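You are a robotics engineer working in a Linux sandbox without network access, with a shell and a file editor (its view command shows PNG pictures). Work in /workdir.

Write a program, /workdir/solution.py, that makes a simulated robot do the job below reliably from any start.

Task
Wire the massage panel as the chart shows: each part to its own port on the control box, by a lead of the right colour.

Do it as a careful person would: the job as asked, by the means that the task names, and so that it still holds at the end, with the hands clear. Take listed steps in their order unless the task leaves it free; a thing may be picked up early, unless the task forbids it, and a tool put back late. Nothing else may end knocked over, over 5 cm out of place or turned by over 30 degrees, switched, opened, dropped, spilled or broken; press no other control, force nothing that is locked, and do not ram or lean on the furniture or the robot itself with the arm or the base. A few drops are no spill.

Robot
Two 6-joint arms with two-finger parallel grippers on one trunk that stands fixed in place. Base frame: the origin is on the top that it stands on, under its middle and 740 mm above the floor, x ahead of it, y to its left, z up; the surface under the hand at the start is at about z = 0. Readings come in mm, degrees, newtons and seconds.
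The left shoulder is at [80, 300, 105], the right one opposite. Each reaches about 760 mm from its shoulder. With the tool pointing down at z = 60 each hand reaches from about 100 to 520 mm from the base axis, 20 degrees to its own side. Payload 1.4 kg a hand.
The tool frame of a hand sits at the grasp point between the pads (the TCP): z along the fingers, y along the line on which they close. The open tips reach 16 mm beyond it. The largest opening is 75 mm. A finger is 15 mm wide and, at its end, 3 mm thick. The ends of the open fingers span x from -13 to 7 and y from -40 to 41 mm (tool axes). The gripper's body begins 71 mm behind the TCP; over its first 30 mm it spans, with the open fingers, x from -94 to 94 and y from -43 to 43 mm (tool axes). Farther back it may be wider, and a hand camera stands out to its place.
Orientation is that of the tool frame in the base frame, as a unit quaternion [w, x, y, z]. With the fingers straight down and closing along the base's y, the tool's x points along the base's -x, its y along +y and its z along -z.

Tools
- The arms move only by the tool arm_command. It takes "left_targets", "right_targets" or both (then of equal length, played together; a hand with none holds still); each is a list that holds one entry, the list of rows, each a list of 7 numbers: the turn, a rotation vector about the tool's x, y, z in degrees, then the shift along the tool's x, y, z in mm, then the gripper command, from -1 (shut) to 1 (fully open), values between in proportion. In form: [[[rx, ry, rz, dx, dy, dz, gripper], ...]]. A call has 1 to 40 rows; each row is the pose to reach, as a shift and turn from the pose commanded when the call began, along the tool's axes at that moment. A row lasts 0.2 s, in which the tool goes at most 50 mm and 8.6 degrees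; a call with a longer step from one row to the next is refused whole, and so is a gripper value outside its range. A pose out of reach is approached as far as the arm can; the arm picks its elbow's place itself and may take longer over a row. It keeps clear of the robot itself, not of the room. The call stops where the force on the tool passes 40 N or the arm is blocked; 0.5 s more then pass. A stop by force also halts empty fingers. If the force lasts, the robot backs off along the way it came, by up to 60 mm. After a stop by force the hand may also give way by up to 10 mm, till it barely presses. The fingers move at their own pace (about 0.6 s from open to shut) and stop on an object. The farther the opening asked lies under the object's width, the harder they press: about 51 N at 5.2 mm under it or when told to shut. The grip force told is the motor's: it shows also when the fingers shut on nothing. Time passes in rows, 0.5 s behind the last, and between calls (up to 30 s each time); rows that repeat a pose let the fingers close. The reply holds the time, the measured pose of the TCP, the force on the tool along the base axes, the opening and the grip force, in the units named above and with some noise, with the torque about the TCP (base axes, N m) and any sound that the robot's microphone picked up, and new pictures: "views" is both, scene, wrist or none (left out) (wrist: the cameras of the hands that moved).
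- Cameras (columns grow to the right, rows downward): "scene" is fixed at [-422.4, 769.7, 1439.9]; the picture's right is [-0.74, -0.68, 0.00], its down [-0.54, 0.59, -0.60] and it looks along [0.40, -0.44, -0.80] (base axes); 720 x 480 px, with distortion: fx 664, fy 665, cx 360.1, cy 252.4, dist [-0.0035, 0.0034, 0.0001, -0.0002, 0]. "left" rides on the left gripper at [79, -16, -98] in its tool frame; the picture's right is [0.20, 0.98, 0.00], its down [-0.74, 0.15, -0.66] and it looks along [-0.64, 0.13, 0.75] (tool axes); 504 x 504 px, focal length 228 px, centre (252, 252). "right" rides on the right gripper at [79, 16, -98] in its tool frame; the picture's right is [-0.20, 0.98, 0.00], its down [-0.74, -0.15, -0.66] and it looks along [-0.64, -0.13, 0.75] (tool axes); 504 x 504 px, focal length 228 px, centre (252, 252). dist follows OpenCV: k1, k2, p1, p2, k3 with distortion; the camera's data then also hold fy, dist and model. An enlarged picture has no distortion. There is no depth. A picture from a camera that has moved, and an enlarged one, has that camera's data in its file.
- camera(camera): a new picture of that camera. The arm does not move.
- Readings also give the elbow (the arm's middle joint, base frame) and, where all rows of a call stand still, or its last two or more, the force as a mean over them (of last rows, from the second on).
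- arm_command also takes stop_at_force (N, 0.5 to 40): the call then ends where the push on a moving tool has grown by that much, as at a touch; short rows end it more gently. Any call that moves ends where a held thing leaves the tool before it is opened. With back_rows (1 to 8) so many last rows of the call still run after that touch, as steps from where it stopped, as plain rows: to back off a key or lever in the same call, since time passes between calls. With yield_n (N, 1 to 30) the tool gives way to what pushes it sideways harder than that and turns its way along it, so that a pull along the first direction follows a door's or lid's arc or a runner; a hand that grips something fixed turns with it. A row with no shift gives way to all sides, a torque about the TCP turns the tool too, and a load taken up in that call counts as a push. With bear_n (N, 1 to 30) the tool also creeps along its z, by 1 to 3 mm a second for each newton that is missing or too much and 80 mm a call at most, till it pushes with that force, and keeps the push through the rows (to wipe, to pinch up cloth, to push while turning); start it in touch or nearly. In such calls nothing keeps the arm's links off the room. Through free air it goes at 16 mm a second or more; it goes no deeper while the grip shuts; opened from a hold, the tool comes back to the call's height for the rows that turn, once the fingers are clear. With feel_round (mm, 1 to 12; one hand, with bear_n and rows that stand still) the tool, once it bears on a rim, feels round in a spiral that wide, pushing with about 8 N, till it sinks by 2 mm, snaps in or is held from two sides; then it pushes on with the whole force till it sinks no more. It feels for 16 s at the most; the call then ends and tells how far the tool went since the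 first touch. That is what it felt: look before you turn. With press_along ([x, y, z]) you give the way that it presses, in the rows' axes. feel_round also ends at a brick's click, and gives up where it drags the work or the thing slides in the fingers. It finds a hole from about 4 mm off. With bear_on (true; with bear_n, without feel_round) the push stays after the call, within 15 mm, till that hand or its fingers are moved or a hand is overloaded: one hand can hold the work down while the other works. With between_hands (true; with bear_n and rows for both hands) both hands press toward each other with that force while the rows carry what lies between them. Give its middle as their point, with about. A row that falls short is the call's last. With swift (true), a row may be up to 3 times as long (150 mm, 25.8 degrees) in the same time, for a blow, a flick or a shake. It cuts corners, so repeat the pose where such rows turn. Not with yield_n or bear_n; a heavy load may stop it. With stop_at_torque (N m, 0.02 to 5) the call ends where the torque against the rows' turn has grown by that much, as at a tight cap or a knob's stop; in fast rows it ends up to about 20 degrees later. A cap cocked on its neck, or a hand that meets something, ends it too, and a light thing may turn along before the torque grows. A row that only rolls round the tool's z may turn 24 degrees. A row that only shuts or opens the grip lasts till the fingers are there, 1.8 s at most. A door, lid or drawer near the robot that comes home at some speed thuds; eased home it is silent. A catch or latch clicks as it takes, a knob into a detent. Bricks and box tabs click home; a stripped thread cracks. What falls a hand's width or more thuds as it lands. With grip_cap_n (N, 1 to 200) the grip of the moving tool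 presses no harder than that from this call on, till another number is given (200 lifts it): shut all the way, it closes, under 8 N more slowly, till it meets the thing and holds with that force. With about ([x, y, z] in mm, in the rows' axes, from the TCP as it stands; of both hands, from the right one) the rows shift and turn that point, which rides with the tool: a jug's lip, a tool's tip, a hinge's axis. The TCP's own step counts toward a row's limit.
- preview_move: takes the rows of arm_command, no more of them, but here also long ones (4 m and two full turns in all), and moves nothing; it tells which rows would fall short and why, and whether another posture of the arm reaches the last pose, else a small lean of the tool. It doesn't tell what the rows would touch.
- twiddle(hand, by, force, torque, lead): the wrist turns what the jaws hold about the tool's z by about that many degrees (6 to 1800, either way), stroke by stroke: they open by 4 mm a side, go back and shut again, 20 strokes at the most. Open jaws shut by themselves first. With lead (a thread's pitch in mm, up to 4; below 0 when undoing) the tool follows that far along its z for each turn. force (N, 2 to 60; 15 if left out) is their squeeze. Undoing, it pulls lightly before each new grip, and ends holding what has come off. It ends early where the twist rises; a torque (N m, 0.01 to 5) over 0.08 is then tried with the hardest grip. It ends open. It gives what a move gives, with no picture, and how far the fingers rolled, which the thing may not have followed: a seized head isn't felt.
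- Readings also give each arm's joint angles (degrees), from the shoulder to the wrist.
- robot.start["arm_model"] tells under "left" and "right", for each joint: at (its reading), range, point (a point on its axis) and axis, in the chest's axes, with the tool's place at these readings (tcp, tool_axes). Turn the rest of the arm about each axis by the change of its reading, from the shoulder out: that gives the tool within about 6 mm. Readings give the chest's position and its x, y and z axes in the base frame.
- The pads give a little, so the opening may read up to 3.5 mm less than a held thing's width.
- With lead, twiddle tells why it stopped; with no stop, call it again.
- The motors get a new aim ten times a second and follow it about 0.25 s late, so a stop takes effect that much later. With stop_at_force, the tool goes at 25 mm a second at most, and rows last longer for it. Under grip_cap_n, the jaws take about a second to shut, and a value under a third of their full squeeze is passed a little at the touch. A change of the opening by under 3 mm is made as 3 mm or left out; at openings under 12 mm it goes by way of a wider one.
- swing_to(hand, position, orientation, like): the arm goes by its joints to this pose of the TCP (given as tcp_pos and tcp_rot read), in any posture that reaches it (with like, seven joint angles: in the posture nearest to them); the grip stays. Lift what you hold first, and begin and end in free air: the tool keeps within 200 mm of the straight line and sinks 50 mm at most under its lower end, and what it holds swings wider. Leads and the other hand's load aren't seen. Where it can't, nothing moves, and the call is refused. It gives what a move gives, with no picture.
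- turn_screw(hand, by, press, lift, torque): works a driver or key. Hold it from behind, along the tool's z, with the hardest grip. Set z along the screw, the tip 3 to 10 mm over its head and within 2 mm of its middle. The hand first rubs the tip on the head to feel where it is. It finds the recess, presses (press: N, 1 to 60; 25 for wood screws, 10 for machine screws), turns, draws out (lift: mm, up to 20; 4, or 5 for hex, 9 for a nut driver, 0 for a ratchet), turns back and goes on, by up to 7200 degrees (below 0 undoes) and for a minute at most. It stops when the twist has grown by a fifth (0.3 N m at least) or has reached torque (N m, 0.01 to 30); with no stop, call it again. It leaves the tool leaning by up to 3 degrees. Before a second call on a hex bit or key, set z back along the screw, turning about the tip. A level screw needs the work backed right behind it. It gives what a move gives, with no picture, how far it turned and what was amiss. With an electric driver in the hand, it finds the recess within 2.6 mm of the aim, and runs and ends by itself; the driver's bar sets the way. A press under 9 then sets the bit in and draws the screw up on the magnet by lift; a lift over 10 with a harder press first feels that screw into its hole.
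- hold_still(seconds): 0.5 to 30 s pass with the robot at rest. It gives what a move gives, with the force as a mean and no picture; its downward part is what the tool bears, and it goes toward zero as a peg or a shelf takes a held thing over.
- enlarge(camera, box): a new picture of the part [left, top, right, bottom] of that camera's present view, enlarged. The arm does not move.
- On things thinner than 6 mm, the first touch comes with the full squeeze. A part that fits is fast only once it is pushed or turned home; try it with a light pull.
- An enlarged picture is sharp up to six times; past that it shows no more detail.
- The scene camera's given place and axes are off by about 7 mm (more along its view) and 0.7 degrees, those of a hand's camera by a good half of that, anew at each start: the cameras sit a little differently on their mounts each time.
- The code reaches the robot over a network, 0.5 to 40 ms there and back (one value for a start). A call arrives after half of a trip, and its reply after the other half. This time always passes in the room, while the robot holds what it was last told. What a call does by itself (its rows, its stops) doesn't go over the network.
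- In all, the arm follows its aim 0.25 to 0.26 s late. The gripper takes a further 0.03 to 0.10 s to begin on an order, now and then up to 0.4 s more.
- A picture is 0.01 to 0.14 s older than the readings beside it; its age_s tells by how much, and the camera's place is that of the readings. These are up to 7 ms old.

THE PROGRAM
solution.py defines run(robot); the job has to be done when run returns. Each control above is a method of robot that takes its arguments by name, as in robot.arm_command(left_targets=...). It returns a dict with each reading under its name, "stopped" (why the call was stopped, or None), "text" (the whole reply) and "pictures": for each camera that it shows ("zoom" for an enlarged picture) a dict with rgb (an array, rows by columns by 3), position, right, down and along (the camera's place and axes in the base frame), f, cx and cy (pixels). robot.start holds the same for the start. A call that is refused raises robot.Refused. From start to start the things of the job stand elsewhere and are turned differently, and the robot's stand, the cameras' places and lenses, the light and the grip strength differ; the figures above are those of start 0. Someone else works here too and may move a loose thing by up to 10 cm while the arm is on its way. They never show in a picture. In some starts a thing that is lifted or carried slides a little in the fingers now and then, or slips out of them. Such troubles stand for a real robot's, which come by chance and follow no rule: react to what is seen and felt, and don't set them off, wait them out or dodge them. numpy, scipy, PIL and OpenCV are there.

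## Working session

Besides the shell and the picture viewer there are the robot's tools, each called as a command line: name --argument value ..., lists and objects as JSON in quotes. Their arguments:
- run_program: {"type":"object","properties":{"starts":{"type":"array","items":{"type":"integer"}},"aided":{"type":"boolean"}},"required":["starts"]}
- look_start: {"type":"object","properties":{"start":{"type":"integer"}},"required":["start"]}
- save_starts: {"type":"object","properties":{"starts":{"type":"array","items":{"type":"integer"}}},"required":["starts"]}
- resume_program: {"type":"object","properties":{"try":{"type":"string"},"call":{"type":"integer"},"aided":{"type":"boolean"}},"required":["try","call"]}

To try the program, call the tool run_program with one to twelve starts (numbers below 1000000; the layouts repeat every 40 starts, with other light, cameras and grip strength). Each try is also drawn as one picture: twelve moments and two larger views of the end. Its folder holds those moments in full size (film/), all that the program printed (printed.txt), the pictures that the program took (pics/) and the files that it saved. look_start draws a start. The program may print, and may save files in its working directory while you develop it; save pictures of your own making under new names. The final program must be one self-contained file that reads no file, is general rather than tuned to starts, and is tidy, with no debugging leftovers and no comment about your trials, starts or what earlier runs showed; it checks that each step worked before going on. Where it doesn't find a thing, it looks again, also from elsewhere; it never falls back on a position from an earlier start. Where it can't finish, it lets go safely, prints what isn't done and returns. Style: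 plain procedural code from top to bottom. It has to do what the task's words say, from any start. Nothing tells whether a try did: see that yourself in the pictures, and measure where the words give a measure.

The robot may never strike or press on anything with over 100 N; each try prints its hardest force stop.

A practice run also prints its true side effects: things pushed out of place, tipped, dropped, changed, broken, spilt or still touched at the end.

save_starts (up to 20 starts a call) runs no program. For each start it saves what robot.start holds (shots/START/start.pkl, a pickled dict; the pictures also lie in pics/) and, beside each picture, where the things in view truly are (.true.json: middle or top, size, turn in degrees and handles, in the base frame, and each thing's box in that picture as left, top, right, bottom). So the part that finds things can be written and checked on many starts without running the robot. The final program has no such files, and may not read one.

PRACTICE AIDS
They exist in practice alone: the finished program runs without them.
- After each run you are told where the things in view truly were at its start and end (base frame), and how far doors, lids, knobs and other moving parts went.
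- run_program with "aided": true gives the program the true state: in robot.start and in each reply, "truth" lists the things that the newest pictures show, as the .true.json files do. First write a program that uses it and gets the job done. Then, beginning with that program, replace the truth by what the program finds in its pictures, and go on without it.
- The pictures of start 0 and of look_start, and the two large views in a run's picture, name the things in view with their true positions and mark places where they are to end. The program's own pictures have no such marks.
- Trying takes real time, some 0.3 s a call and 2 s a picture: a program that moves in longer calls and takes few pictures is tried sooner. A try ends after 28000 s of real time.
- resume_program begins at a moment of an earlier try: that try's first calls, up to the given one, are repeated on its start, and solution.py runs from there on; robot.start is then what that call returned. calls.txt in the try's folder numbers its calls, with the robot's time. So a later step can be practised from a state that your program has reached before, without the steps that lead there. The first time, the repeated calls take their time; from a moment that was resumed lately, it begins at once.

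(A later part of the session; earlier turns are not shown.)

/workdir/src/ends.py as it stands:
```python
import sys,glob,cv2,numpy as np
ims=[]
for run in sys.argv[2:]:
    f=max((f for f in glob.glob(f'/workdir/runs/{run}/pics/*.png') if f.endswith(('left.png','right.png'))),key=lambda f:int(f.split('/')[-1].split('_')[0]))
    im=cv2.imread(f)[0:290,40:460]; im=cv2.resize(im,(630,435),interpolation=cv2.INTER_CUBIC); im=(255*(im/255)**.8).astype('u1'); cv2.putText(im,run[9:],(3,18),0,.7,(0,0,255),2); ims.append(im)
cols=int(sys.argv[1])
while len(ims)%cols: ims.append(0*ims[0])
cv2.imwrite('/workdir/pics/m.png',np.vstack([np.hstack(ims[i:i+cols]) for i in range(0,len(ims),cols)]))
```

run_program --starts '[224,225,226,227,228,229,230,231,232,233,259,263]'

```text
start 224: the program ran to its end; ended at 1121 s after 816 calls; force stops 0; side effects: none; picture: runs/054_start224/film.png
truly, at the start (base frame, mm): grey lead middle [391.0, 288.0, 3.0]; grey plug middle [248.0, 288.0, 6.0], turned -90.0 degrees; grey plug middle [535.0, 288.0, 6.0], turned -90.0 degrees; grey lead middle [391.0, -152.0, 3.0]; grey plug middle [248.0, -152.0, 6.0], turned -90.0 degrees; grey plug middle [535.0, -152.0, 6.0], turned -90.0 degrees; grey lead middle [392.0, 377.0, 3.0]; grey plug middle [249.0, 381.0, 6.0], turned -92.0 degrees; grey plug middle [536.0, 373.0, 6.0], turned -92.0 degrees; grey lead middle [431.0, -217.0, 3.0]; grey plug middle [288.0, -237.0, 6.0], turned -82.0 degrees; grey plug middle [573.0, -197.0, 6.0], turned -82.0 degrees; red lead middle [391.0, 326.0, 3.0]; red plug middle [248.0, 326.0, 6.0], turned -90.0 degrees; red plug middle [535.0, 326.0, 6.0], turned -90.0 degrees; blue lead middle [391.0, -190.0, 3.0]
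truly, at the end (base frame, mm): grey lead middle [434.0, 177.0, 59.0]; grey plug middle [427.0, 116.0, 47.0], turned 1.0 degrees; grey plug middle [497.0, 213.0, 48.0], turned -16.0 degrees; grey lead middle [402.0, 139.0, 77.0]; grey plug middle [428.0, 52.0, 48.0], turned -11.0 degrees; grey plug middle [336.0, 213.0, 47.0], turned 29.0 degrees; grey lead middle [470.0, 10.0, 62.0]; grey plug middle [427.0, 84.0, 47.0], turned -160.0 degrees; grey plug middle [496.0, -76.0, 47.0], turned 174.0 degrees; grey lead middle [417.0, -43.0, 81.0]; grey plug middle [427.0, 20.0, 47.0], turned -119.0 degrees; grey plug middle [337.0, -76.0, 48.0], turned 137.0 degrees; red lead middle [467.0, 53.0, 58.0]; red plug middle [391.0, 32.0, 47.0], turned -169.0 degrees; red plug middle [511.0, 68.0, 47.0], turned 147.0 degrees; blue lead middle [373.0, 117.0, 62.0]
M3: the fingers missed the plug.
All seven parts are wired.

start 225: the program ran to its end; ended at 1329 s after 953 calls; force stops 0; side effects: none; picture: runs/054_start225/film.png
truly, at the start (base frame, mm): grey lead middle [391.0, 288.0, 3.0]; grey plug middle [248.0, 288.0, 6.0], turned -90.0 degrees; grey plug middle [535.0, 288.0, 6.0], turned -90.0 degrees; grey lead middle [391.0, -152.0, 3.0]; grey plug middle [248.0, -152.0, 6.0], turned -90.0 degrees; grey plug middle [535.0, -152.0, 6.0], turned -90.0 degrees; grey lead middle [321.0, 374.0, 3.0]; grey plug middle [177.0, 370.0, 6.0], turned -89.0 degrees; grey plug middle [464.0, 377.0, 6.0], turned -89.0 degrees; grey lead middle [419.0, -254.0, 3.0]; grey plug middle [275.0, -254.0, 6.0], turned -90.0 degrees; grey plug middle [563.0, -254.0, 6.0], turned -90.0 degrees; red lead middle [380.0, 325.0, 3.0]; red plug middle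 [237.0, 315.0, 6.0], turned -86.0 degrees; red plug middle [524.0, 335.0, 6.0], turned -86.0 degrees; blue lead middle [373.0, -194.0, 3.0]
truly, at the end (base frame, mm): grey lead middle [444.0, 170.0, 61.0]; grey plug middle [427.0, 116.0, 48.0], turned -9.0 degrees; grey plug middle [496.0, 213.0, 47.0], turned -6.0 degrees; grey lead middle [403.0, 139.0, 75.0]; grey plug middle [428.0, 52.0, 48.0], turned -10.0 degrees; grey plug middle [336.0, 213.0, 47.0], turned 30.0 degrees; grey lead middle [471.0, 9.0, 63.0]; grey plug middle [427.0, 84.0, 47.0], turned -161.0 degrees; grey plug middle [496.0, -76.0, 47.0], turned 164.0 degrees; grey lead middle [416.0, -44.0, 81.0]; grey plug middle [427.0, 20.0, 47.0], turned -120.0 degrees; grey plug middle [337.0, -76.0, 47.0], turned 137.0 degrees; red lead middle [464.0, 50.0, 58.0]; red plug middle [391.0, 32.0, 47.0], turned -169.0 degrees; red plug middle [511.0, 69.0, 48.0], turned -122.0 degrees; blue lead middle [376.0, 116.0, 66.0]
M1: the fingers missed the plug.
HEAT: the plug did not go in.
HEAT: the plug sits badly in the fingers.
All seven parts are wired.

start 226: the program ran to its end; ended at 1998 s after 1403 calls; force stops 1, the hardest at 49 N; side effects: none; picture: runs/054_start226/film.png
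truly, at the start (base frame, mm): grey lead middle [356.0, 253.0, 3.0]; grey plug middle [212.0, 253.0, 6.0], turned -90.0 degrees; grey plug middle [500.0, 253.0, 6.0], turned -90.0 degrees; grey lead middle [356.0, -187.0, 3.0]; grey plug middle [500.0, -187.0, 6.0], turned -90.0 degrees; grey lead middle [386.0, 367.0, 3.0]; grey plug middle [244.0, 346.0, 6.0], turned -81.0 degrees; grey plug middle [529.0, 389.0, 6.0], turned -81.0 degrees; grey lead middle [340.0, -283.0, 3.0]; grey plug middle [198.0, -307.0, 6.0], turned -81.0 degrees; grey plug middle [482.0, -260.0, 6.0], turned -81.0 degrees; red lead middle [342.0, 294.0, 3.0]; red plug middle [199.0, 292.0, 6.0], turned -89.0 degrees; red plug middle [486.0, 295.0, 6.0], turned -89.0 degrees; blue lead middle [356.0, -225.0, 3.0]; blue plug middle [502.0, -225.0, 6.0], turned -90.0 degrees
truly, at the end (base frame, mm): grey lead middle [416.0, 142.0, 95.0]; grey plug middle [392.0, 81.0, 47.0], turned -16.0 degrees; grey plug middle [461.0, 178.0, 47.0], turned -21.0 degrees; grey lead middle [336.0, 82.0, 75.0]; grey plug middle [392.0, 16.0, 47.0], turned 89.0 degrees; grey plug middle [301.0, 177.0, 47.0], turned -61.0 degrees; grey lead middle [435.0, -22.0, 60.0]; grey plug middle [393.0, 49.0, 50.0], turned -73.0 degrees; grey plug middle [461.0, -112.0, 48.0], turned -158.0 degrees; grey lead middle [378.0, -80.0, 78.0]; grey plug middle [392.0, -16.0, 47.0], turned -140.0 degrees; grey plug middle [301.0, -112.0, 47.0], turned 136.0 degrees; red lead middle [428.0, 15.0, 57.0]; red plug middle [356.0, -4.0, 47.0], turned -169.0 degrees; red plug middle [476.0, 33.0, 48.0], turned 156.0 degrees; blue lead middle [344.0, 83.0, 68.0]
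M2: the plug did not go in.
M2: the plug did not go in.
M3: the free end can't be had.
All seven parts are wired.

start 227: the program ran to its end; ended at 1545 s after 1134 calls; force stops 0; side effects: none; picture: runs/054_start227/film.png
truly, at the start (base frame, mm): grey lead middle [356.0, 253.0, 3.0]; grey plug middle [212.0, 253.0, 6.0], turned -90.0 degrees; grey plug middle [500.0, 253.0, 6.0], turned -90.0 degrees; grey lead middle [356.0, -187.0, 3.0]; grey plug middle [212.0, -187.0, 6.0], turned -90.0 degrees; grey plug middle [500.0, -187.0, 6.0], turned -90.0 degrees; grey lead middle [353.0, 358.0, 3.0]; grey plug middle [211.0, 340.0, 6.0], turned -83.0 degrees; grey plug middle [496.0, 376.0, 6.0], turned -83.0 degrees; grey lead middle [404.0, -279.0, 3.0]; grey plug middle [261.0, -268.0, 6.0], turned -94.0 degrees; grey plug middle [547.0, -290.0, 6.0], turned -94.0 degrees; red lead middle [335.0, 297.0, 3.0]; red plug middle [192.0, 305.0, 6.0], turned -93.0 degrees; red plug middle [479.0, 289.0, 6.0], turned -93.0 degrees; blue lead middle [344.0, -222.0, 3.0]
truly, at the end (base frame, mm): grey lead middle [400.0, 137.0, 65.0]; grey plug middle [384.0, 75.0, 47.0], turned -11.0 degrees; grey plug middle [456.0, 170.0, 47.0], turned -20.0 degrees; grey lead middle [350.0, 100.0, 65.0]; grey plug middle [383.0, 11.0, 47.0], turned 1.0 degrees; grey plug middle [296.0, 174.0, 47.0], turned 28.0 degrees; grey lead middle [428.0, -30.0, 62.0]; grey plug middle [384.0, 43.0, 47.0], turned -161.0 degrees; grey plug middle [448.0, -119.0, 47.0], turned -160.0 degrees; grey lead middle [357.0, -72.0, 68.0]; grey plug middle [382.0, -21.0, 48.0], turned 26.0 degrees; grey plug middle [289.0, -115.0, 48.0], turned -47.0 degrees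; red lead middle [417.0, 8.0, 58.0]; red plug middle [346.0, -8.0, 48.0], turned -170.0 degrees; red plug middle [467.0, 25.0, 48.0], turned 167.0 degrees; blue lead middle [332.0, 78.0, 64.0]
M4: the plug did not go in.
M4: the plug is not in the fingers.
All seven parts are wired.

start 228: the program ran to its end; ended at 1230 s after 837 calls; force stops 0; side effects: none; picture: runs/054_start228/film.png
truly, at the start (base frame, mm): grey lead middle [356.0, 253.0, 3.0]; grey plug middle [212.0, 253.0, 6.0], turned -90.0 degrees; grey plug middle [500.0, 253.0, 6.0], turned -90.0 degrees; grey lead middle [356.0, -187.0, 3.0]; grey plug middle [500.0, -187.0, 6.0], turned -90.0 degrees; grey lead middle [390.0, 359.0, 3.0]; grey plug middle [249.0, 386.0, 6.0], turned -101.0 degrees; grey plug middle [531.0, 332.0, 6.0], turned -101.0 degrees; grey lead middle [308.0, -289.0, 3.0]; grey plug middle [166.0, -311.0, 6.0], turned -81.0 degrees; grey plug middle [450.0, -266.0, 6.0], turned -81.0 degrees; red lead middle [356.0, 291.0, 3.0]; red plug middle [212.0, 291.0, 6.0], turned -90.0 degrees; red plug middle [500.0, 291.0, 6.0], turned -90.0 degrees; blue lead middle [361.0, -227.0, 3.0]; blue plug middle [215.0, -232.0, 6.0], turned -88.0 degrees
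truly, at the end (base frame, mm): grey lead middle [405.0, 142.0, 67.0]; grey plug middle [392.0, 81.0, 47.0], turned -10.0 degrees; grey plug middle [461.0, 178.0, 47.0], turned -17.0 degrees; grey lead middle [354.0, 103.0, 66.0]; grey plug middle [392.0, 17.0, 47.0], turned 1.0 degrees; grey plug middle [301.0, 178.0, 47.0], turned 29.0 degrees; grey lead middle [414.0, -36.0, 64.0]; grey plug middle [392.0, 49.0, 47.0], turned -160.0 degrees; grey plug middle [461.0, -112.0, 48.0], turned -68.0 degrees; grey lead middle [369.0, -84.0, 73.0]; grey plug middle [392.0, -15.0, 47.0], turned -150.0 degrees; grey plug middle [301.0, -112.0, 47.0], turned 137.0 degrees; red lead middle [431.0, 19.0, 58.0]; red plug middle [356.0, -3.0, 47.0], turned -169.0 degrees; red plug middle [476.0, 33.0, 48.0], turned 157.0 degrees; blue lead middle [344.0, 81.0, 71.0]
All seven parts are wired.

start 229: the program ran to its end; ended at 1230 s after 842 calls; force stops 0; side effects: none; picture: runs/054_start229/film.png
truly, at the start (base frame, mm): grey lead middle [356.0, 253.0, 3.0]; grey plug middle [212.0, 253.0, 6.0], turned -90.0 degrees; grey plug middle [500.0, 253.0, 6.0], turned -90.0 degrees; grey lead middle [356.0, -187.0, 3.0]; grey plug middle [212.0, -187.0, 6.0], turned -90.0 degrees; grey plug middle [500.0, -187.0, 6.0], turned -90.0 degrees; grey lead middle [287.0, 357.0, 3.0]; grey plug middle [146.0, 331.0, 6.0], turned -80.0 degrees; grey plug middle [429.0, 382.0, 6.0], turned -80.0 degrees; grey lead middle [308.0, -269.0, 3.0]; grey plug middle [168.0, -242.0, 6.0], turned -107.0 degrees; grey plug middle [451.0, -287.0, 6.0], turned -99.0 degrees; red lead middle [342.0, 291.0, 3.0]; red plug middle [199.0, 292.0, 6.0], turned -91.0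 degrees; red plug middle [486.0, 289.0, 6.0], turned -91.0 degrees; blue lead middle [366.0, -224.0, 3.0]
truly, at the end (base frame, mm): grey lead middle [409.0, 140.0, 71.0]; grey plug middle [392.0, 81.0, 47.0], turned -20.0 degrees; grey plug middle [461.0, 178.0, 47.0], turned -17.0 degrees; grey lead middle [443.0, -19.0, 64.0]; grey plug middle [392.0, 49.0, 47.0], turned -90.0 degrees; grey plug middle [461.0, -112.0, 47.0], turned -158.0 degrees; grey lead middle [369.0, -71.0, 66.0]; grey plug middle [392.0, -15.0, 47.0], turned -161.0 degrees; grey plug middle [301.0, -112.0, 47.0], turned -134.0 degrees; grey lead middle [368.0, 107.0, 83.0]; grey plug middle [392.0, 17.0, 47.0], turned 0.0 degrees; grey plug middle [301.0, 178.0, 48.0], turned 29.0 degrees; red lead middle [429.0, 12.0, 56.0]; red plug middle [356.0, -3.0, 47.0], turned -170.0 degrees; red plug middle [476.0, 33.0, 48.0], turned 167.0 degrees; blue lead middle [339.0, 81.0, 64.0]
All seven parts are wired.

start 230: the program ran to its end; ended at 1100 s after 766 calls; force stops 0; side effects: none; picture: runs/054_start230/film.png
truly, at the start (base frame, mm): grey lead middle [391.0, 218.0, 3.0]; grey plug middle [248.0, 217.0, 6.0], turned -90.0 degrees; grey lead middle [391.0, -222.0, 3.0]; grey plug middle [248.0, -223.0, 6.0], turned -90.0 degrees; grey plug middle [535.0, -223.0, 6.0], turned -90.0 degrees; grey lead middle [335.0, 299.0, 3.0]; grey plug middle [200.0, 251.0, 6.0], turned -70.0 degrees; grey plug middle [471.0, 348.0, 6.0], turned -70.0 degrees; grey lead middle [388.0, -340.0, 3.0]; grey plug middle [245.0, -357.0, 6.0], turned -84.0 degrees; grey plug middle [531.0, -324.0, 6.0], turned -84.0 degrees; red lead middle [391.0, 256.0, 3.0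]; red plug middle [248.0, 256.0, 6.0], turned -90.0 degrees; red plug middle [535.0, 256.0, 6.0], turned -90.0 degrees; blue lead middle [391.0, -260.0, 3.0]; blue plug middle [245.0, -261.0, 6.0], turned -90.0 degrees
truly, at the end (base frame, mm): grey lead middle [475.0, 91.0, 94.0]; grey plug middle [427.0, 46.0, 47.0], turned -28.0 degrees; grey plug middle [496.0, 142.0, 47.0], turned -4.0 degrees; grey lead middle [395.0, 70.0, 70.0]; grey plug middle [427.0, -19.0, 47.0], turned 0.0 degrees; grey lead middle [472.0, -61.0, 61.0]; grey plug middle [427.0, 13.0, 47.0], turned -160.0 degrees; grey plug middle [496.0, -147.0, 47.0], turned -177.0 degrees; grey lead middle [410.0, -115.0, 73.0]; grey plug middle [427.0, -51.0, 48.0], turned -149.0 degrees; grey plug middle [337.0, -147.0, 47.0], turned 136.0 degrees; red lead middle [464.0, -19.0, 57.0]; red plug middle [391.0, -39.0, 48.0], turned -169.0 degrees; red plug middle [511.0, -3.0, 48.0], turned 157.0 degrees; blue lead middle [374.0, 47.0, 64.0]; blue plug middle [391.0, -3.0, 45.0], turned -2.0 degrees
All seven parts are wired.

start 231: the program ran to its end; ended at 1120 s after 803 calls; force stops 0; side effects: none; picture: runs/054_start231/film.png
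truly, at the start (base frame, mm): grey lead middle [391.0, 218.0, 3.0]; grey plug middle [248.0, 217.0, 6.0], turned -90.0 degrees; grey plug middle [535.0, 217.0, 6.0], turned -90.0 degrees; grey lead middle [391.0, -222.0, 3.0]; grey plug middle [248.0, -223.0, 6.0], turned -90.0 degrees; grey lead middle [358.0, 295.0, 3.0]; grey plug middle [215.0, 289.0, 6.0], turned -88.0 degrees; grey plug middle [502.0, 300.0, 6.0], turned -88.0 degrees; grey lead middle [408.0, -341.0, 3.0]; grey plug middle [265.0, -333.0, 6.0], turned -93.0 degrees; grey plug middle [552.0, -349.0, 6.0], turned -93.0 degrees; red lead middle [391.0, 256.0, 3.0]; red plug middle [248.0, 256.0, 6.0], turned -90.0 degrees; red plug middle [535.0, 256.0, 6.0], turned -90.0 degrees; blue lead middle [380.0, -262.0, 3.0]; blue plug middle [234.0, -262.0, 6.0], turned -90.0 degrees
truly, at the end (base frame, mm): grey lead middle [496.0, 84.0, 93.0]; grey plug middle [427.0, 45.0, 47.0], turned -41.0 degrees; grey plug middle [496.0, 143.0, 47.0], turned 16.0 degrees; grey lead middle [394.0, 71.0, 72.0]; grey plug middle [427.0, -18.0, 48.0], turned 1.0 degrees; grey plug middle [337.0, 142.0, 47.0], turned 30.0 degrees; grey lead middle [450.0, -73.0, 58.0]; grey plug middle [427.0, 14.0, 47.0], turned -160.0 degrees; grey plug middle [496.0, -147.0, 48.0], turned -87.0 degrees; grey lead middle [411.0, -116.0, 73.0]; grey plug middle [427.0, -51.0, 47.0], turned -150.0 degrees; grey plug middle [337.0, -147.0, 47.0], turned 137.0 degrees; red lead middle [468.0, -15.0, 62.0]; red plug middle [391.0, -38.0, 48.0], turned -169.0 degrees; red plug middle [512.0, -3.0, 47.0], turned 157.0 degrees; blue lead middle [354.0, 45.0, 68.0]
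All seven parts are wired.

start 232: the program ran to its end; ended at 1091 s after 799 calls; force stops 0; side effects: none; picture: runs/054_start232/film.png
truly, at the start (base frame, mm): grey lead middle [356.0, 253.0, 3.0]; grey plug middle [500.0, 253.0, 6.0], turned -90.0 degrees; grey lead middle [356.0, -187.0, 3.0]; grey plug middle [212.0, -187.0, 6.0], turned -90.0 degrees; grey plug middle [500.0, -187.0, 6.0], turned -90.0 degrees; grey lead middle [364.0, 364.0, 3.0]; grey plug middle [224.0, 332.0, 6.0], turned -77.0 degrees; grey plug middle [505.0, 395.0, 6.0], turned -77.0 degrees; grey lead middle [324.0, -289.0, 3.0]; grey plug middle [184.0, -254.0, 6.0], turned -104.0 degrees; grey plug middle [463.0, -325.0, 6.0], turned -104.0 degrees; red lead middle [356.0, 291.0, 3.0]; red plug middle [212.0, 291.0, 6.0], turned -90.0 degrees; red plug middle [500.0, 291.0, 6.0], turned -90.0 degrees; blue lead middle [356.0, -225.0, 3.0]; blue plug middle [210.0, -225.0, 6.0], turned -90.0 degrees
truly, at the end (base frame, mm): grey lead middle [410.0, 138.0, 69.0]; grey plug middle [392.0, 81.0, 48.0], turned -19.0 degrees; grey plug middle [461.0, 178.0, 47.0], turned -15.0 degrees; grey lead middle [354.0, 104.0, 66.0]; grey plug middle [392.0, 17.0, 47.0], turned 1.0 degrees; grey plug middle [301.0, 178.0, 47.0], turned 29.0 degrees; grey lead middle [414.0, -37.0, 59.0]; grey plug middle [392.0, 49.0, 48.0], turned -160.0 degrees; grey plug middle [461.0, -112.0, 48.0], turned -68.0 degrees; grey lead middle [371.0, -83.0, 72.0]; grey plug middle [392.0, -16.0, 48.0], turned -150.0 degrees; grey plug middle [301.0, -112.0, 47.0], turned 137.0 degrees; red lead middle [429.0, 19.0, 58.0]; red plug middle [355.0, -3.0, 48.0], turned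 -169.0 degrees; red plug middle [476.0, 33.0, 47.0], turned 167.0 degrees; blue lead middle [343.0, 82.0, 70.0]
All seven parts are wired.

start 233: the program ran to its end; ended at 1105 s after 796 calls; force stops 0; side effects: none; picture: runs/054_start233/film.png
truly, at the start (base frame, mm): grey lead middle [391.0, 288.0, 3.0]; grey plug middle [248.0, 288.0, 6.0], turned -90.0 degrees; grey plug middle [535.0, 288.0, 6.0], turned -90.0 degrees; grey lead middle [391.0, -152.0, 3.0]; grey plug middle [248.0, -152.0, 6.0], turned -90.0 degrees; grey plug middle [535.0, -152.0, 6.0], turned -90.0 degrees; grey lead middle [397.0, 404.0, 3.0]; grey plug middle [255.0, 383.0, 6.0], turned -82.0 degrees; grey lead middle [401.0, -276.0, 3.0]; grey plug middle [257.0, -280.0, 6.0], turned -88.0 degrees; grey plug middle [545.0, -271.0, 6.0], turned -88.0 degrees; red lead middle [376.0, 321.0, 3.0]; red plug middle [233.0, 318.0, 6.0], turned -89.0 degrees; red plug middle [520.0, 324.0, 6.0], turned -89.0 degrees; blue lead middle [442.0, -209.0, 3.0]; blue plug middle [297.0, -192.0, 6.0], turned -97.0 degrees
truly, at the end (base frame, mm): grey lead middle [441.0, 173.0, 67.0]; grey plug middle [427.0, 116.0, 47.0], turned -9.0 degrees; grey plug middle [496.0, 213.0, 47.0], turned -6.0 degrees; grey lead middle [404.0, 139.0, 75.0]; grey plug middle [428.0, 52.0, 47.0], turned -10.0 degrees; grey plug middle [336.0, 213.0, 47.0], turned 30.0 degrees; grey lead middle [456.0, 3.0, 65.0]; grey plug middle [427.0, 84.0, 47.0], turned -161.0 degrees; grey plug middle [496.0, -77.0, 47.0], turned -107.0 degrees; grey lead middle [416.0, -38.0, 83.0]; grey plug middle [427.0, 20.0, 47.0], turned -80.0 degrees; grey plug middle [336.0, -77.0, 47.0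], turned 137.0 degrees; red lead middle [471.0, 44.0, 56.0]; red plug middle [391.0, 32.0, 47.0], turned -169.0 degrees; red plug middle [511.0, 68.0, 48.0], turned 147.0 degrees; blue lead middle [373.0, 116.0, 64.0]
M3: the fingers missed the plug.
All seven parts are wired.

start 259: the program ran to its end; ended at 1329 s after 932 calls; force stops 0; side effects: none; picture: runs/054_start259/film.png
truly, at the start (base frame, mm): grey lead middle [356.0, 606.0, 3.0]; grey plug middle [212.0, 606.0, 6.0], turned -90.0 degrees; grey plug middle [500.0, 606.0, 6.0], turned -90.0 degrees; grey lead middle [364.0, 164.0, 3.0]; grey plug middle [221.0, 159.0, 6.0], turned -88.0 degrees; grey plug middle [508.0, 168.0, 6.0], turned -88.0 degrees; grey lead middle [379.0, 676.0, 3.0]; grey plug middle [236.0, 688.0, 6.0], turned -95.0 degrees; grey plug middle [522.0, 663.0, 6.0], turned -95.0 degrees; grey lead middle [434.0, 70.0, 3.0]; grey plug middle [293.0, 41.0, 6.0], turned -79.0 degrees; grey plug middle [575.0, 98.0, 6.0], turned -79.0 degrees; red lead middle [356.0, 645.0, 3.0]; red plug middle [212.0, 644.0, 6.0], turned -90.0 degrees; red plug middle [500.0, 644.0, 6.0], turned -90.0 degrees; blue lead middle [343.0, 97.0, 3.0]
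truly, at the end (base frame, mm): grey lead middle [438.0, 332.0, 65.0]; grey plug middle [392.0, 403.0, 48.0], turned -159.0 degrees; grey plug middle [461.0, 242.0, 47.0], turned -168.0 degrees; grey lead middle [427.0, 459.0, 66.0]; grey plug middle [392.0, 435.0, 48.0], turned -170.0 degrees; grey plug middle [461.0, 532.0, 47.0], turned 45.0 degrees; grey lead middle [336.0, 436.0, 84.0]; grey plug middle [392.0, 371.0, 48.0], turned -161.0 degrees; grey plug middle [301.0, 531.0, 47.0], turned 30.0 degrees; grey lead middle [366.0, 273.0, 69.0]; grey plug middle [392.0, 338.0, 47.0], turned -159.0 degrees; grey plug middle [301.0, 241.0, 47.0], turned 137.0 degrees; red lead middle [427.0, 337.0, 85.0]; red plug middle [356.0, 350.0, 47.0], turned -169.0 degrees; red plug middle [476.0, 386.0, 48.0], turned 8.0 degrees; blue lead middle [317.0, 432.0, 66.0]
M1: the plug can't be taken where it was seen.
M1: the plug can't be taken where it was seen.
M1: the plug can't be taken where it was seen.
M1: the free end can't be had.
All seven parts are wired.

start 263: the program ran to its end; ended at 1076 s after 795 calls; force stops 0; side effects: none; picture: runs/054_start263/film.png
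truly, at the start (base frame, mm): grey lead middle [356.0, 606.0, 3.0]; grey plug middle [212.0, 606.0, 6.0], turned -90.0 degrees; grey plug middle [500.0, 606.0, 6.0], turned -90.0 degrees; grey lead middle [356.0, 166.0, 3.0]; grey plug middle [212.0, 166.0, 6.0], turned -90.0 degrees; grey plug middle [500.0, 166.0, 6.0], turned -90.0 degrees; grey lead middle [297.0, 705.0, 3.0]; grey plug middle [154.0, 722.0, 6.0], turned -97.0 degrees; grey plug middle [439.0, 688.0, 6.0], turned -97.0 degrees; grey lead middle [266.0, 58.0, 3.0]; grey plug middle [410.0, 54.0, 6.0], turned -92.0 degrees; red lead middle [344.0, 652.0, 3.0]; red plug middle [200.0, 650.0, 6.0], turned -89.0 degrees; red plug middle [488.0, 653.0, 6.0], turned -89.0 degrees; blue lead middle [347.0, 111.0, 3.0]; blue plug middle [201.0, 109.0, 6.0], turned -89.0 degrees
truly, at the end (base frame, mm): grey lead middle [335.0, 437.0, 84.0]; grey plug middle [392.0, 371.0, 48.0], turned -161.0 degrees; grey plug middle [301.0, 531.0, 47.0], turned 29.0 degrees; grey lead middle [445.0, 487.0, 61.0]; grey plug middle [392.0, 435.0, 48.0], turned -177.0 degrees; grey plug middle [461.0, 531.0, 47.0], turned 47.0 degrees; grey lead middle [374.0, 274.0, 69.0]; grey plug middle [392.0, 338.0, 47.0], turned -159.0 degrees; grey plug middle [301.0, 242.0, 47.0], turned 137.0 degrees; grey lead middle [433.0, 321.0, 65.0]; grey plug middle [392.0, 402.0, 48.0], turned -158.0 degrees; grey plug middle [461.0, 242.0, 47.0], turned -178.0 degrees; red lead middle [423.0, 335.0, 82.0]; red plug middle [356.0, 350.0, 48.0], turned -169.0 degrees; red plug middle [476.0, 386.0, 47.0], turned 7.0 degrees; blue lead middle [317.0, 421.0, 66.0]
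All seven parts are wired.
```

```bash
cd /workdir/src; python3 ends.py 3 054_start224 054_start225 054_start226 054_start227 054_start228 054_start229; cp ../pics/m.png ../pics/m1.png; python3 ends.py 3 054_start230 054_start231 054_start232 054_start233 054_start259 054_start263; cp ../pics/m.png ../pics/m2.png
```

```text
(no output)
```

View /workdir/pics/m1.png

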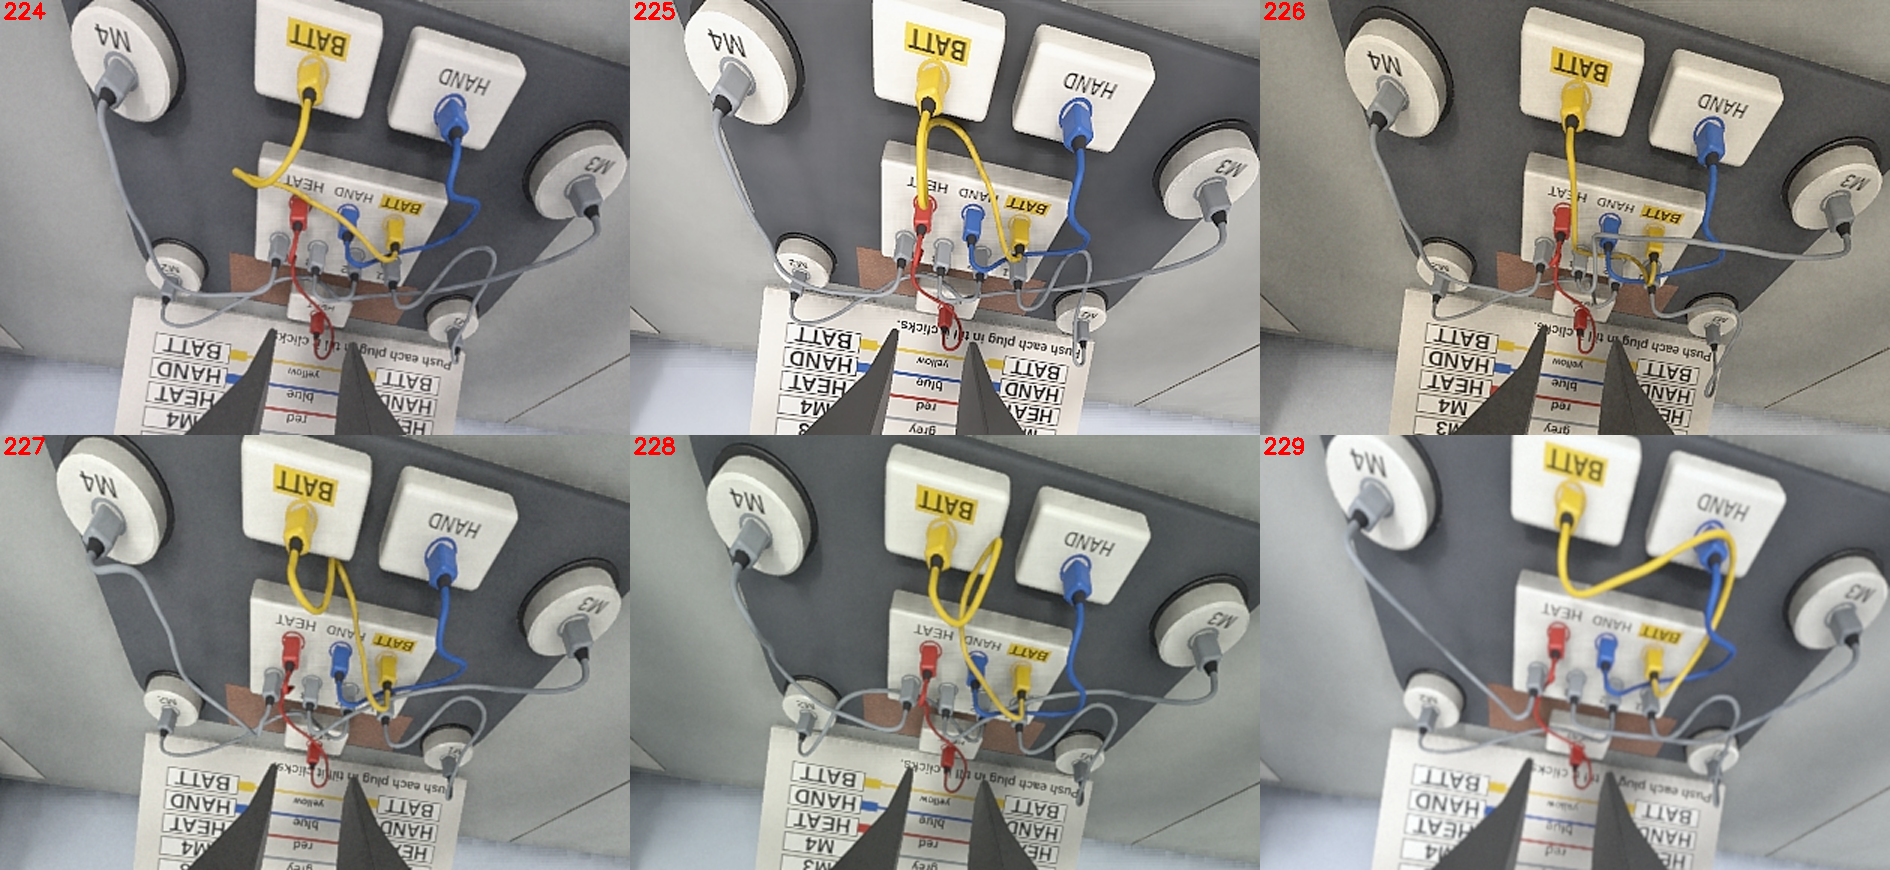

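View /workdir/pics/m2.png

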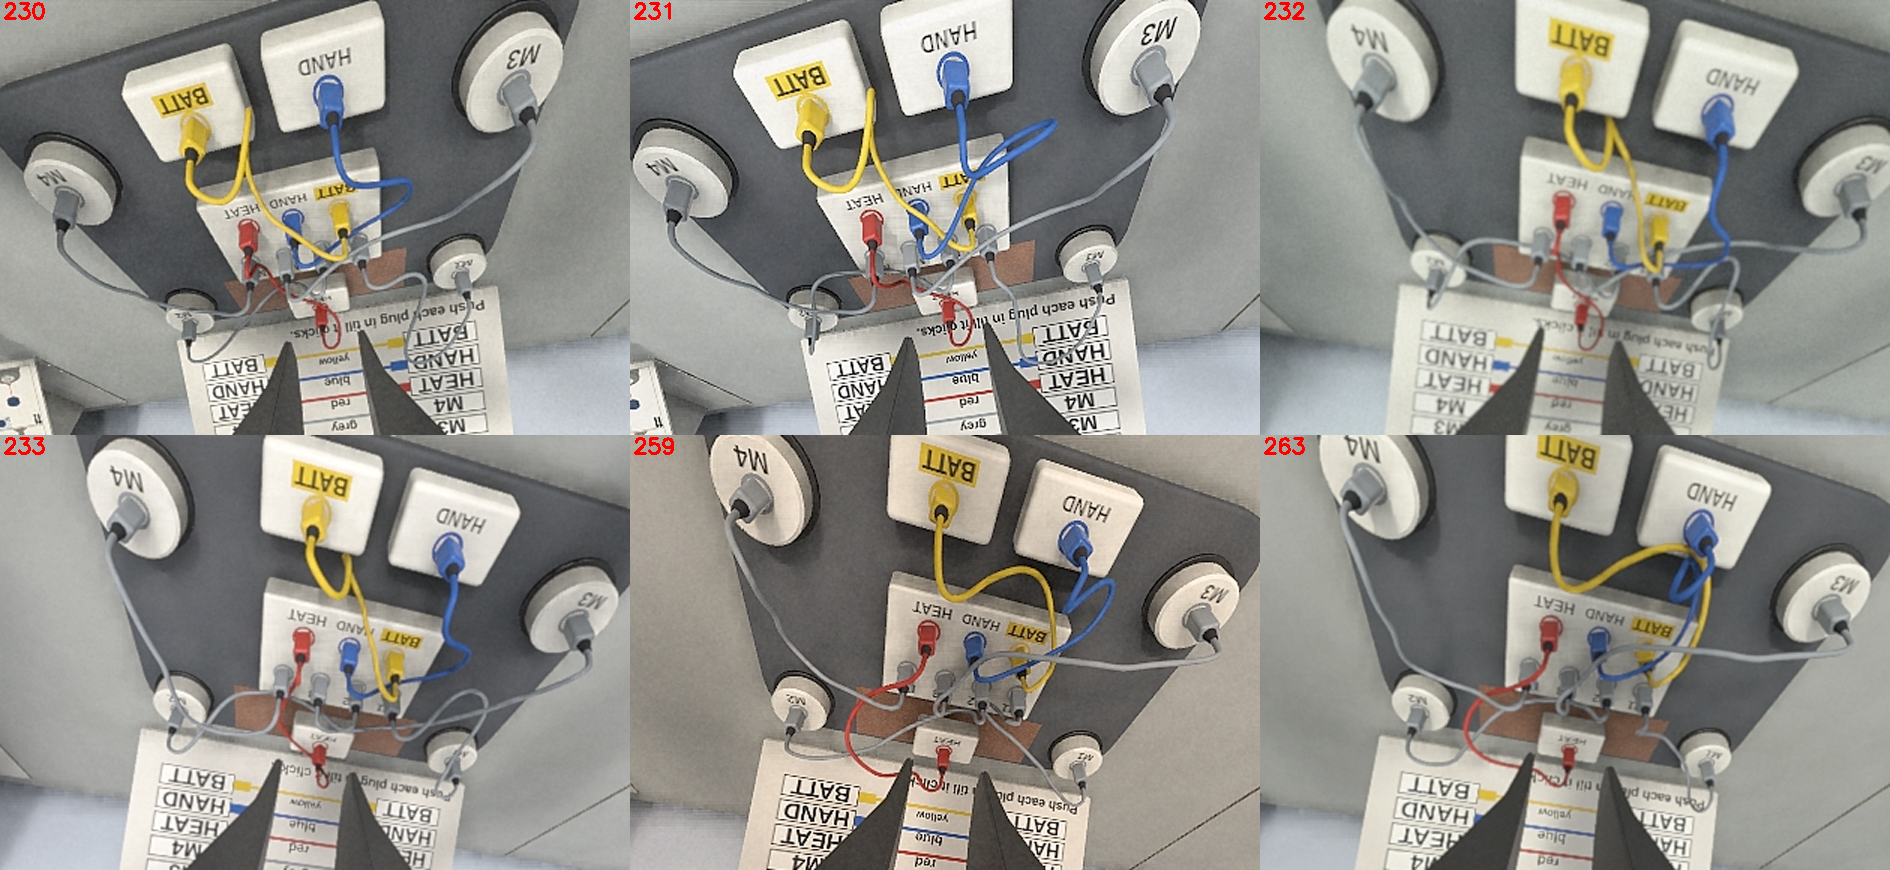

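```bash
cd /workdir/src; cat near.py; echo ----; cat sq.py; echo ----; cat map.py; echo ----; cat ports.py; echo ---; cat recal.py; ls /workdir/runs/054_start226/pics | wc -l
```

```text
import sys,glob,json,cv2,numpy as np
# near.py RUN x y z maxdist from to : pictures that show a base-frame point from close by
run=sys.argv[1]; P=np.array(list(map(float,sys.argv[2:5]))); far=float(sys.argv[5]); a,b=map(int,sys.argv[6:8]); ims=[]
for f in sorted(glob.glob(f'/workdir/runs/{run}/pics/*.png'),key=lambda f:int(f.split('/')[-1].split('_')[0])):
    n=int(f.split('/')[-1].split('_')[0])
    if not a<=n<=b or 'scene' in f: continue
    j=json.load(open(f[:-3]+'json')); d=P-j['position']; z=d@j['along']
    if z<20 or np.linalg.norm(d)>far: continue
    u,v=j['cx']+j['f']*(d@j['right'])/z,j['cy']+j['f']*(d@j['down'])/z
    if not(0<u<504 and 0<v<504): continue
    h=int(45*j['f']/z); im=cv2.getRectSubPix(cv2.imread(f),(2*h,2*h),(u,v)); im=cv2.resize(im,(300,300),interpolation=cv2.INTER_CUBIC); cv2.putText(im,str(n),(3,14),0,.5,(0,255,255),1); ims.append(im)
print(len(ims)); ims=ims[:25]
while len(ims)%5: ims.append(0*ims[0])
cv2.imwrite('/workdir/pics/m.png',np.vstack([np.hstack(ims[i:i+5]) for i in range(0,len(ims),5)]))
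----
import sys,glob,cv2,numpy as np
# seq.py RUN cols size from to [step]
run=sys.argv[1]; cols,size,a,b=map(int,sys.argv[2:6]); ims=[]
for f in sorted(glob.glob(f'/workdir/runs/{run}/pics/*.png'),key=lambda f:int(f.split('/')[-1].split('_')[0])):
    n=int(f.split('/')[-1].split('_')[0])
    if a<=n<=b and 'scene' not in f:
        im=cv2.resize(cv2.imread(f),(size,size),interpolation=cv2.INTER_AREA); im=(255*(im/255)**.8).astype('u1'); cv2.putText(im,str(n),(3,14),0,.5,(0,255,255),1); ims.append(im)
print(len(ims))
while len(ims)%cols: ims.append(0*ims[0])
cv2.imwrite('/workdir/pics/m.png',np.vstack([np.hstack(ims[i:i+cols]) for i in range(0,len(ims),cols)]))
----
import sys,glob
run=sys.argv[1]; a,b=map(int,sys.argv[2:4])
ns=sorted({int(f.split('/')[-1].split('_')[0]) for f in glob.glob(f'/workdir/runs/{run}/pics/*.png')})[1:]
k=0
for l in open(f'/workdir/runs/{run}/calls.txt'):
    w=l.split(); n=None
    if w[3] in('camera','enlarge'): n=ns[k]; k+=1
    if a<=(n or ns[k-1])<=b: print(w[0],w[1],w[3],n or '')
----
import sys,glob,json,cv2,numpy as np
# ports.py x y RUN... : last close picture of the first insertion at a socket (panel frame)
sx,sy=map(float,sys.argv[1:3]); ims=[]
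CS={}
for run in sys.argv[3:]:
    st=int(run.split('start')[1])%40
    fs=sorted(glob.glob(f'/workdir/runs/{run}/pics/*.png'),key=lambda f:int(f.split('/')[-1].split('_')[0]))
    C=json.load(open('centres.json'))[str(st)]
    hits=[]
    for f in fs:
        j=json.load(open(f[:-3]+'json'))
        if 'zoom' not in f or abs(j['f']/228-3.6)>.12: continue
        p=np.array(j['position']); r=np.array(j['along'])+np.array(j['right'])*(252-j['cx'])/j['f']+np.array(j['down'])*(252-j['cy'])/j['f']
        t=p+r*(36-p[2])/r[2]
        if np.hypot(t[0]-C[0]-sx,t[1]-C[1]-sy)<15 and np.linalg.norm(t-p)<165: hits.append(f)
    if not hits: print(run,'none'); continue
    im=cv2.resize(cv2.imread(hits[-1])[70:490,42:462],(300,300),interpolation=cv2.INTER_AREA); im=(255*(im/255)**.7).astype('u1')
    cv2.putText(im,run[9:]+' '+hits[-1].split('/')[-1][:4],(3,16),0,.55,(0,0,255),2); ims.append(im)
while len(ims)%6: ims.append(0*ims[0])
cv2.imwrite('/workdir/pics/m.png',np.vstack([np.hstack(ims[i:i+6]) for i in range(0,len(ims),6)]))
---
exec(open('/workdir/src/off.py').read())
import json,pickle
def load(f):
    j=json.load(open(f[:-3]+'json')); j['rgb']=cv2.imread(f)[...,::-1].copy(); return j
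def files(run): return sorted((f for f in glob.glob(f'/workdir/runs/{run}/pics/*.png') if 'scene' not in f),key=lambda f:int(f.split('/')[-1].split('_')[0]))
def pic(arm,f):
    data=load(f); joints=inverse(camera_pose(data)@invert(arm.mount),arm.side); tool=true_pose(arm,joints,arm.error)
    return SimpleNamespace(rgb=np.asarray(data['rgb'],np.float32),f=data['f'],joints=joints,centre=np.array([data['cx'],data['cy']])-.5,tool=tool,camera=tool@true_mount(arm,arm.error))
def recal(run,name):
    global take_picture,set_gap,reading,tool_now
    st=int(run.split('start')[1])%40; side=1 if name=='left' else -1
    start=pickle.load(open(f'/workdir/shots/{st}/start.pkl','rb'))
    arm=new_arm(SimpleNamespace(start=start),name); arm.robot=None
    C=json.load(open('/workdir/src/centres.json'))[str(st)]; arm.usual[6:8]=arm.error[6:8]=-np.array(C)
    fs=[f for f in files(run)[2:40]]; last=None; zooms=[]
    for f in fs:
        if f.endswith(name+'.png') and not zooms:
            take_picture=lambda arm,*a: pic(arm,f)
            learn_from_panel(arm); last=name
        elif 'zoom' in f and last==name and len(arm.views)>3: zooms.append(f)
        elif 'zoom' not in f: last=None
        if len(zooms)==2: break
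    it=iter(zooms); g=[0]
    take_picture=lambda arm,*a: pic(arm,next(it)); set_gap=lambda arm,gap:g.__setitem__(0,gap); reading=lambda arm,w:g[0]; tool_now=lambda arm:np.eye(4)
    print(len(arm.views),zooms,learn_from_fingertips(arm),arm.error.round(1))
    arm.lens={k:v for k,v in arm.lens.items()}; arm.reply=None
    return arm
if __name__=='__main__':
    arm=recal(sys.argv[1],sys.argv[2]); pickle.dump(arm,open(f'/workdir/dev/arm_{sys.argv[1]}_{sys.argv[2]}.pkl','wb'))
806
```

```bash
cd /workdir/src; cat > checks.py <<'EOF'
import sys,glob,json,cv2,numpy as np
# checks.py k cols RUN... : k-th whole picture of the panel after calibration (k=-1: all of one run)
def wholes(run):
    fs=sorted(glob.glob(f'/workdir/runs/{run}/pics/*.png'),key=lambda f:int(f.split('/')[-1].split('_')[0]))
    fs=[f for f in fs if f.endswith(('left.png','right.png')) and int(f.split('/')[-1].split('_')[0])>40]
    return fs
if __name__=='__main__':
    k,cols=map(int,sys.argv[1:3]); ims=[]
    for run in sys.argv[3:]:
        fs=wholes(run)
        for f in (fs if k<0 else fs[k:k+1]):
            im=cv2.imread(f)[10:260,120:400]; im=cv2.resize(im,(448,400),interpolation=cv2.INTER_CUBIC); im=(255*(im/255)**.8).astype('u1'); cv2.putText(im,run[9:]+' '+f.split('/')[-1][:5],(3,18),0,.7,(0,0,255),2); ims.append(im)
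    while len(ims)%cols: ims.append(0*ims[0])
    cv2.imwrite('/workdir/pics/m.png',np.vstack([np.hstack(ims[i:i+cols]) for i in range(0,len(ims),cols)]))
EOF
python3 checks.py 0 4 $(cd ../runs; ls -d 054_*)
```

```text
(no output)
```

View /workdir/pics/m.png

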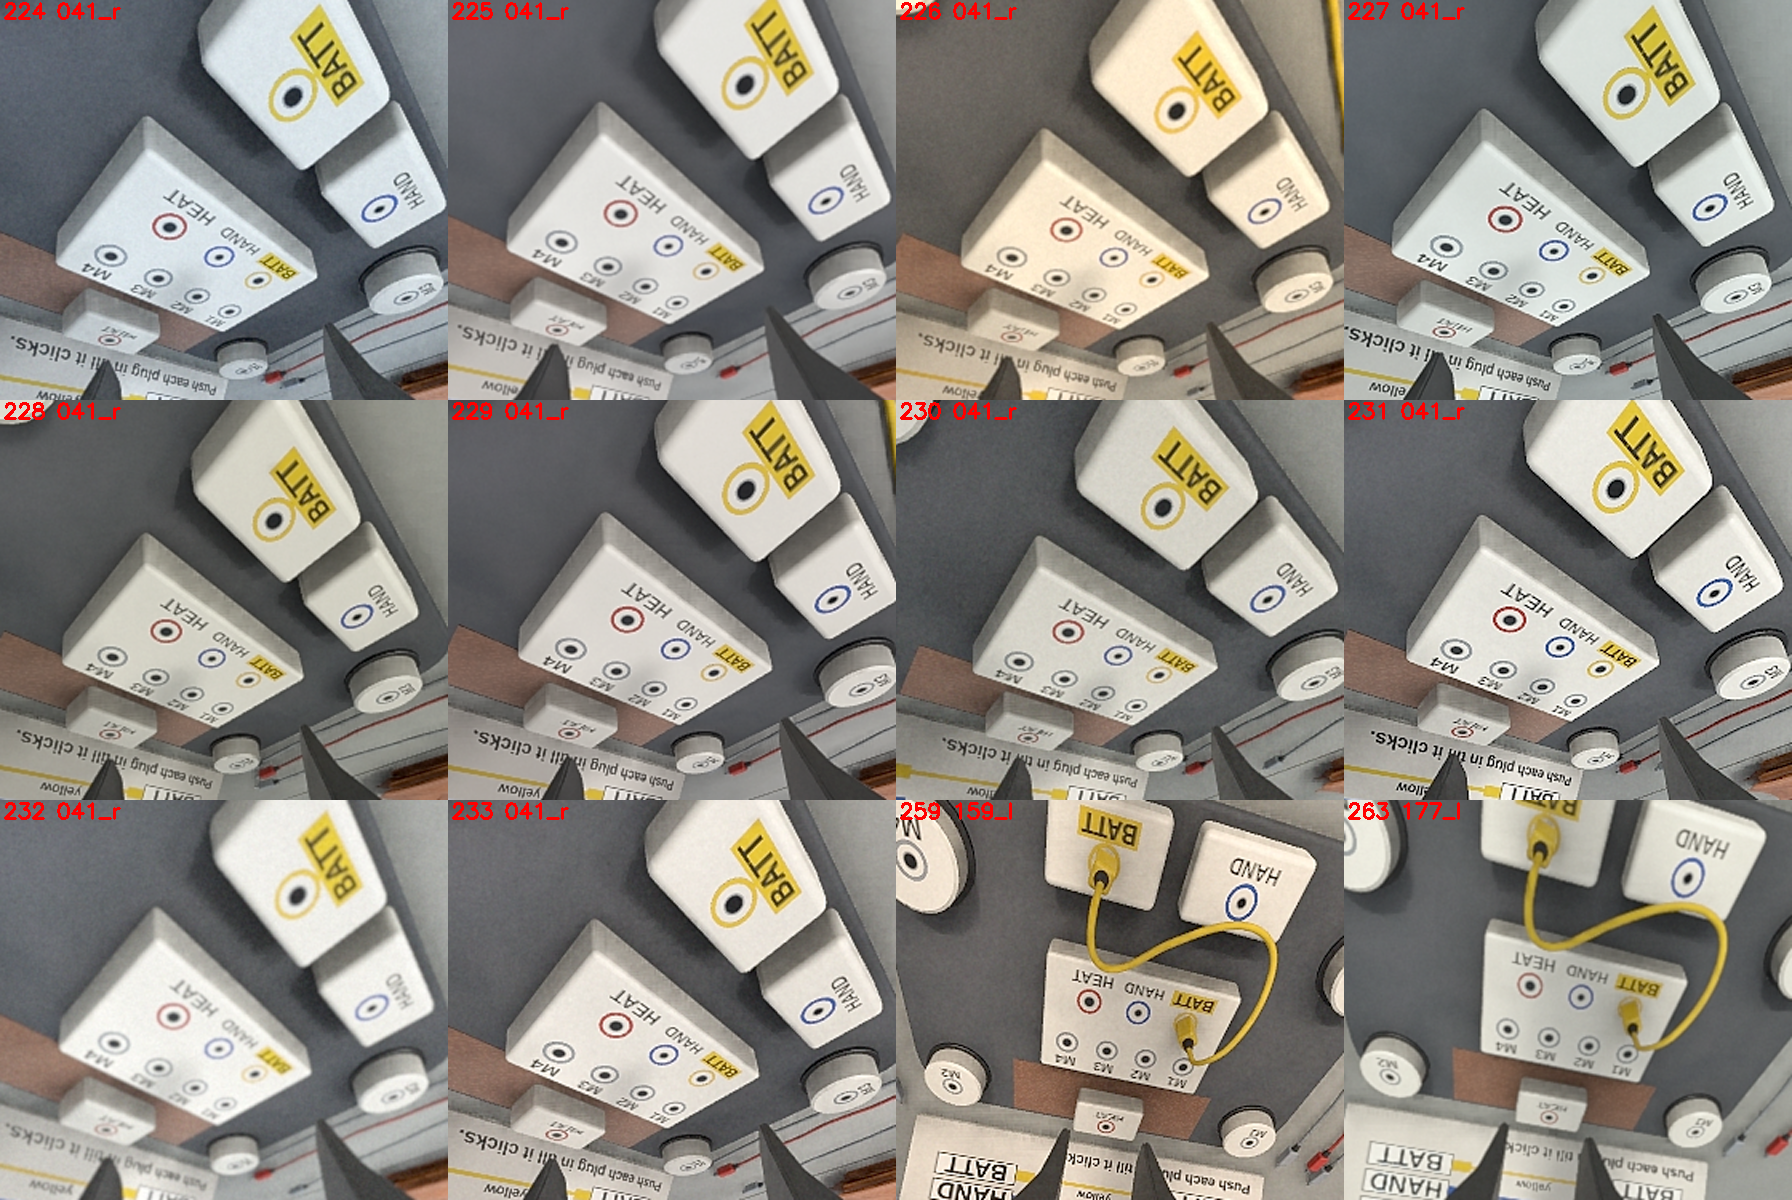

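```bash
cd /workdir/src; sed -i 's/\[0\])>40\]/[0])>100]/; s/(448,400)/(392,350)/' checks.py; python3 checks.py 0 4 $(cd ../runs; ls -d 054_*); cp ../pics/m.png ../pics/m1.png; python3 checks.py -1 4 054_start226
```

```text
(no output)
```

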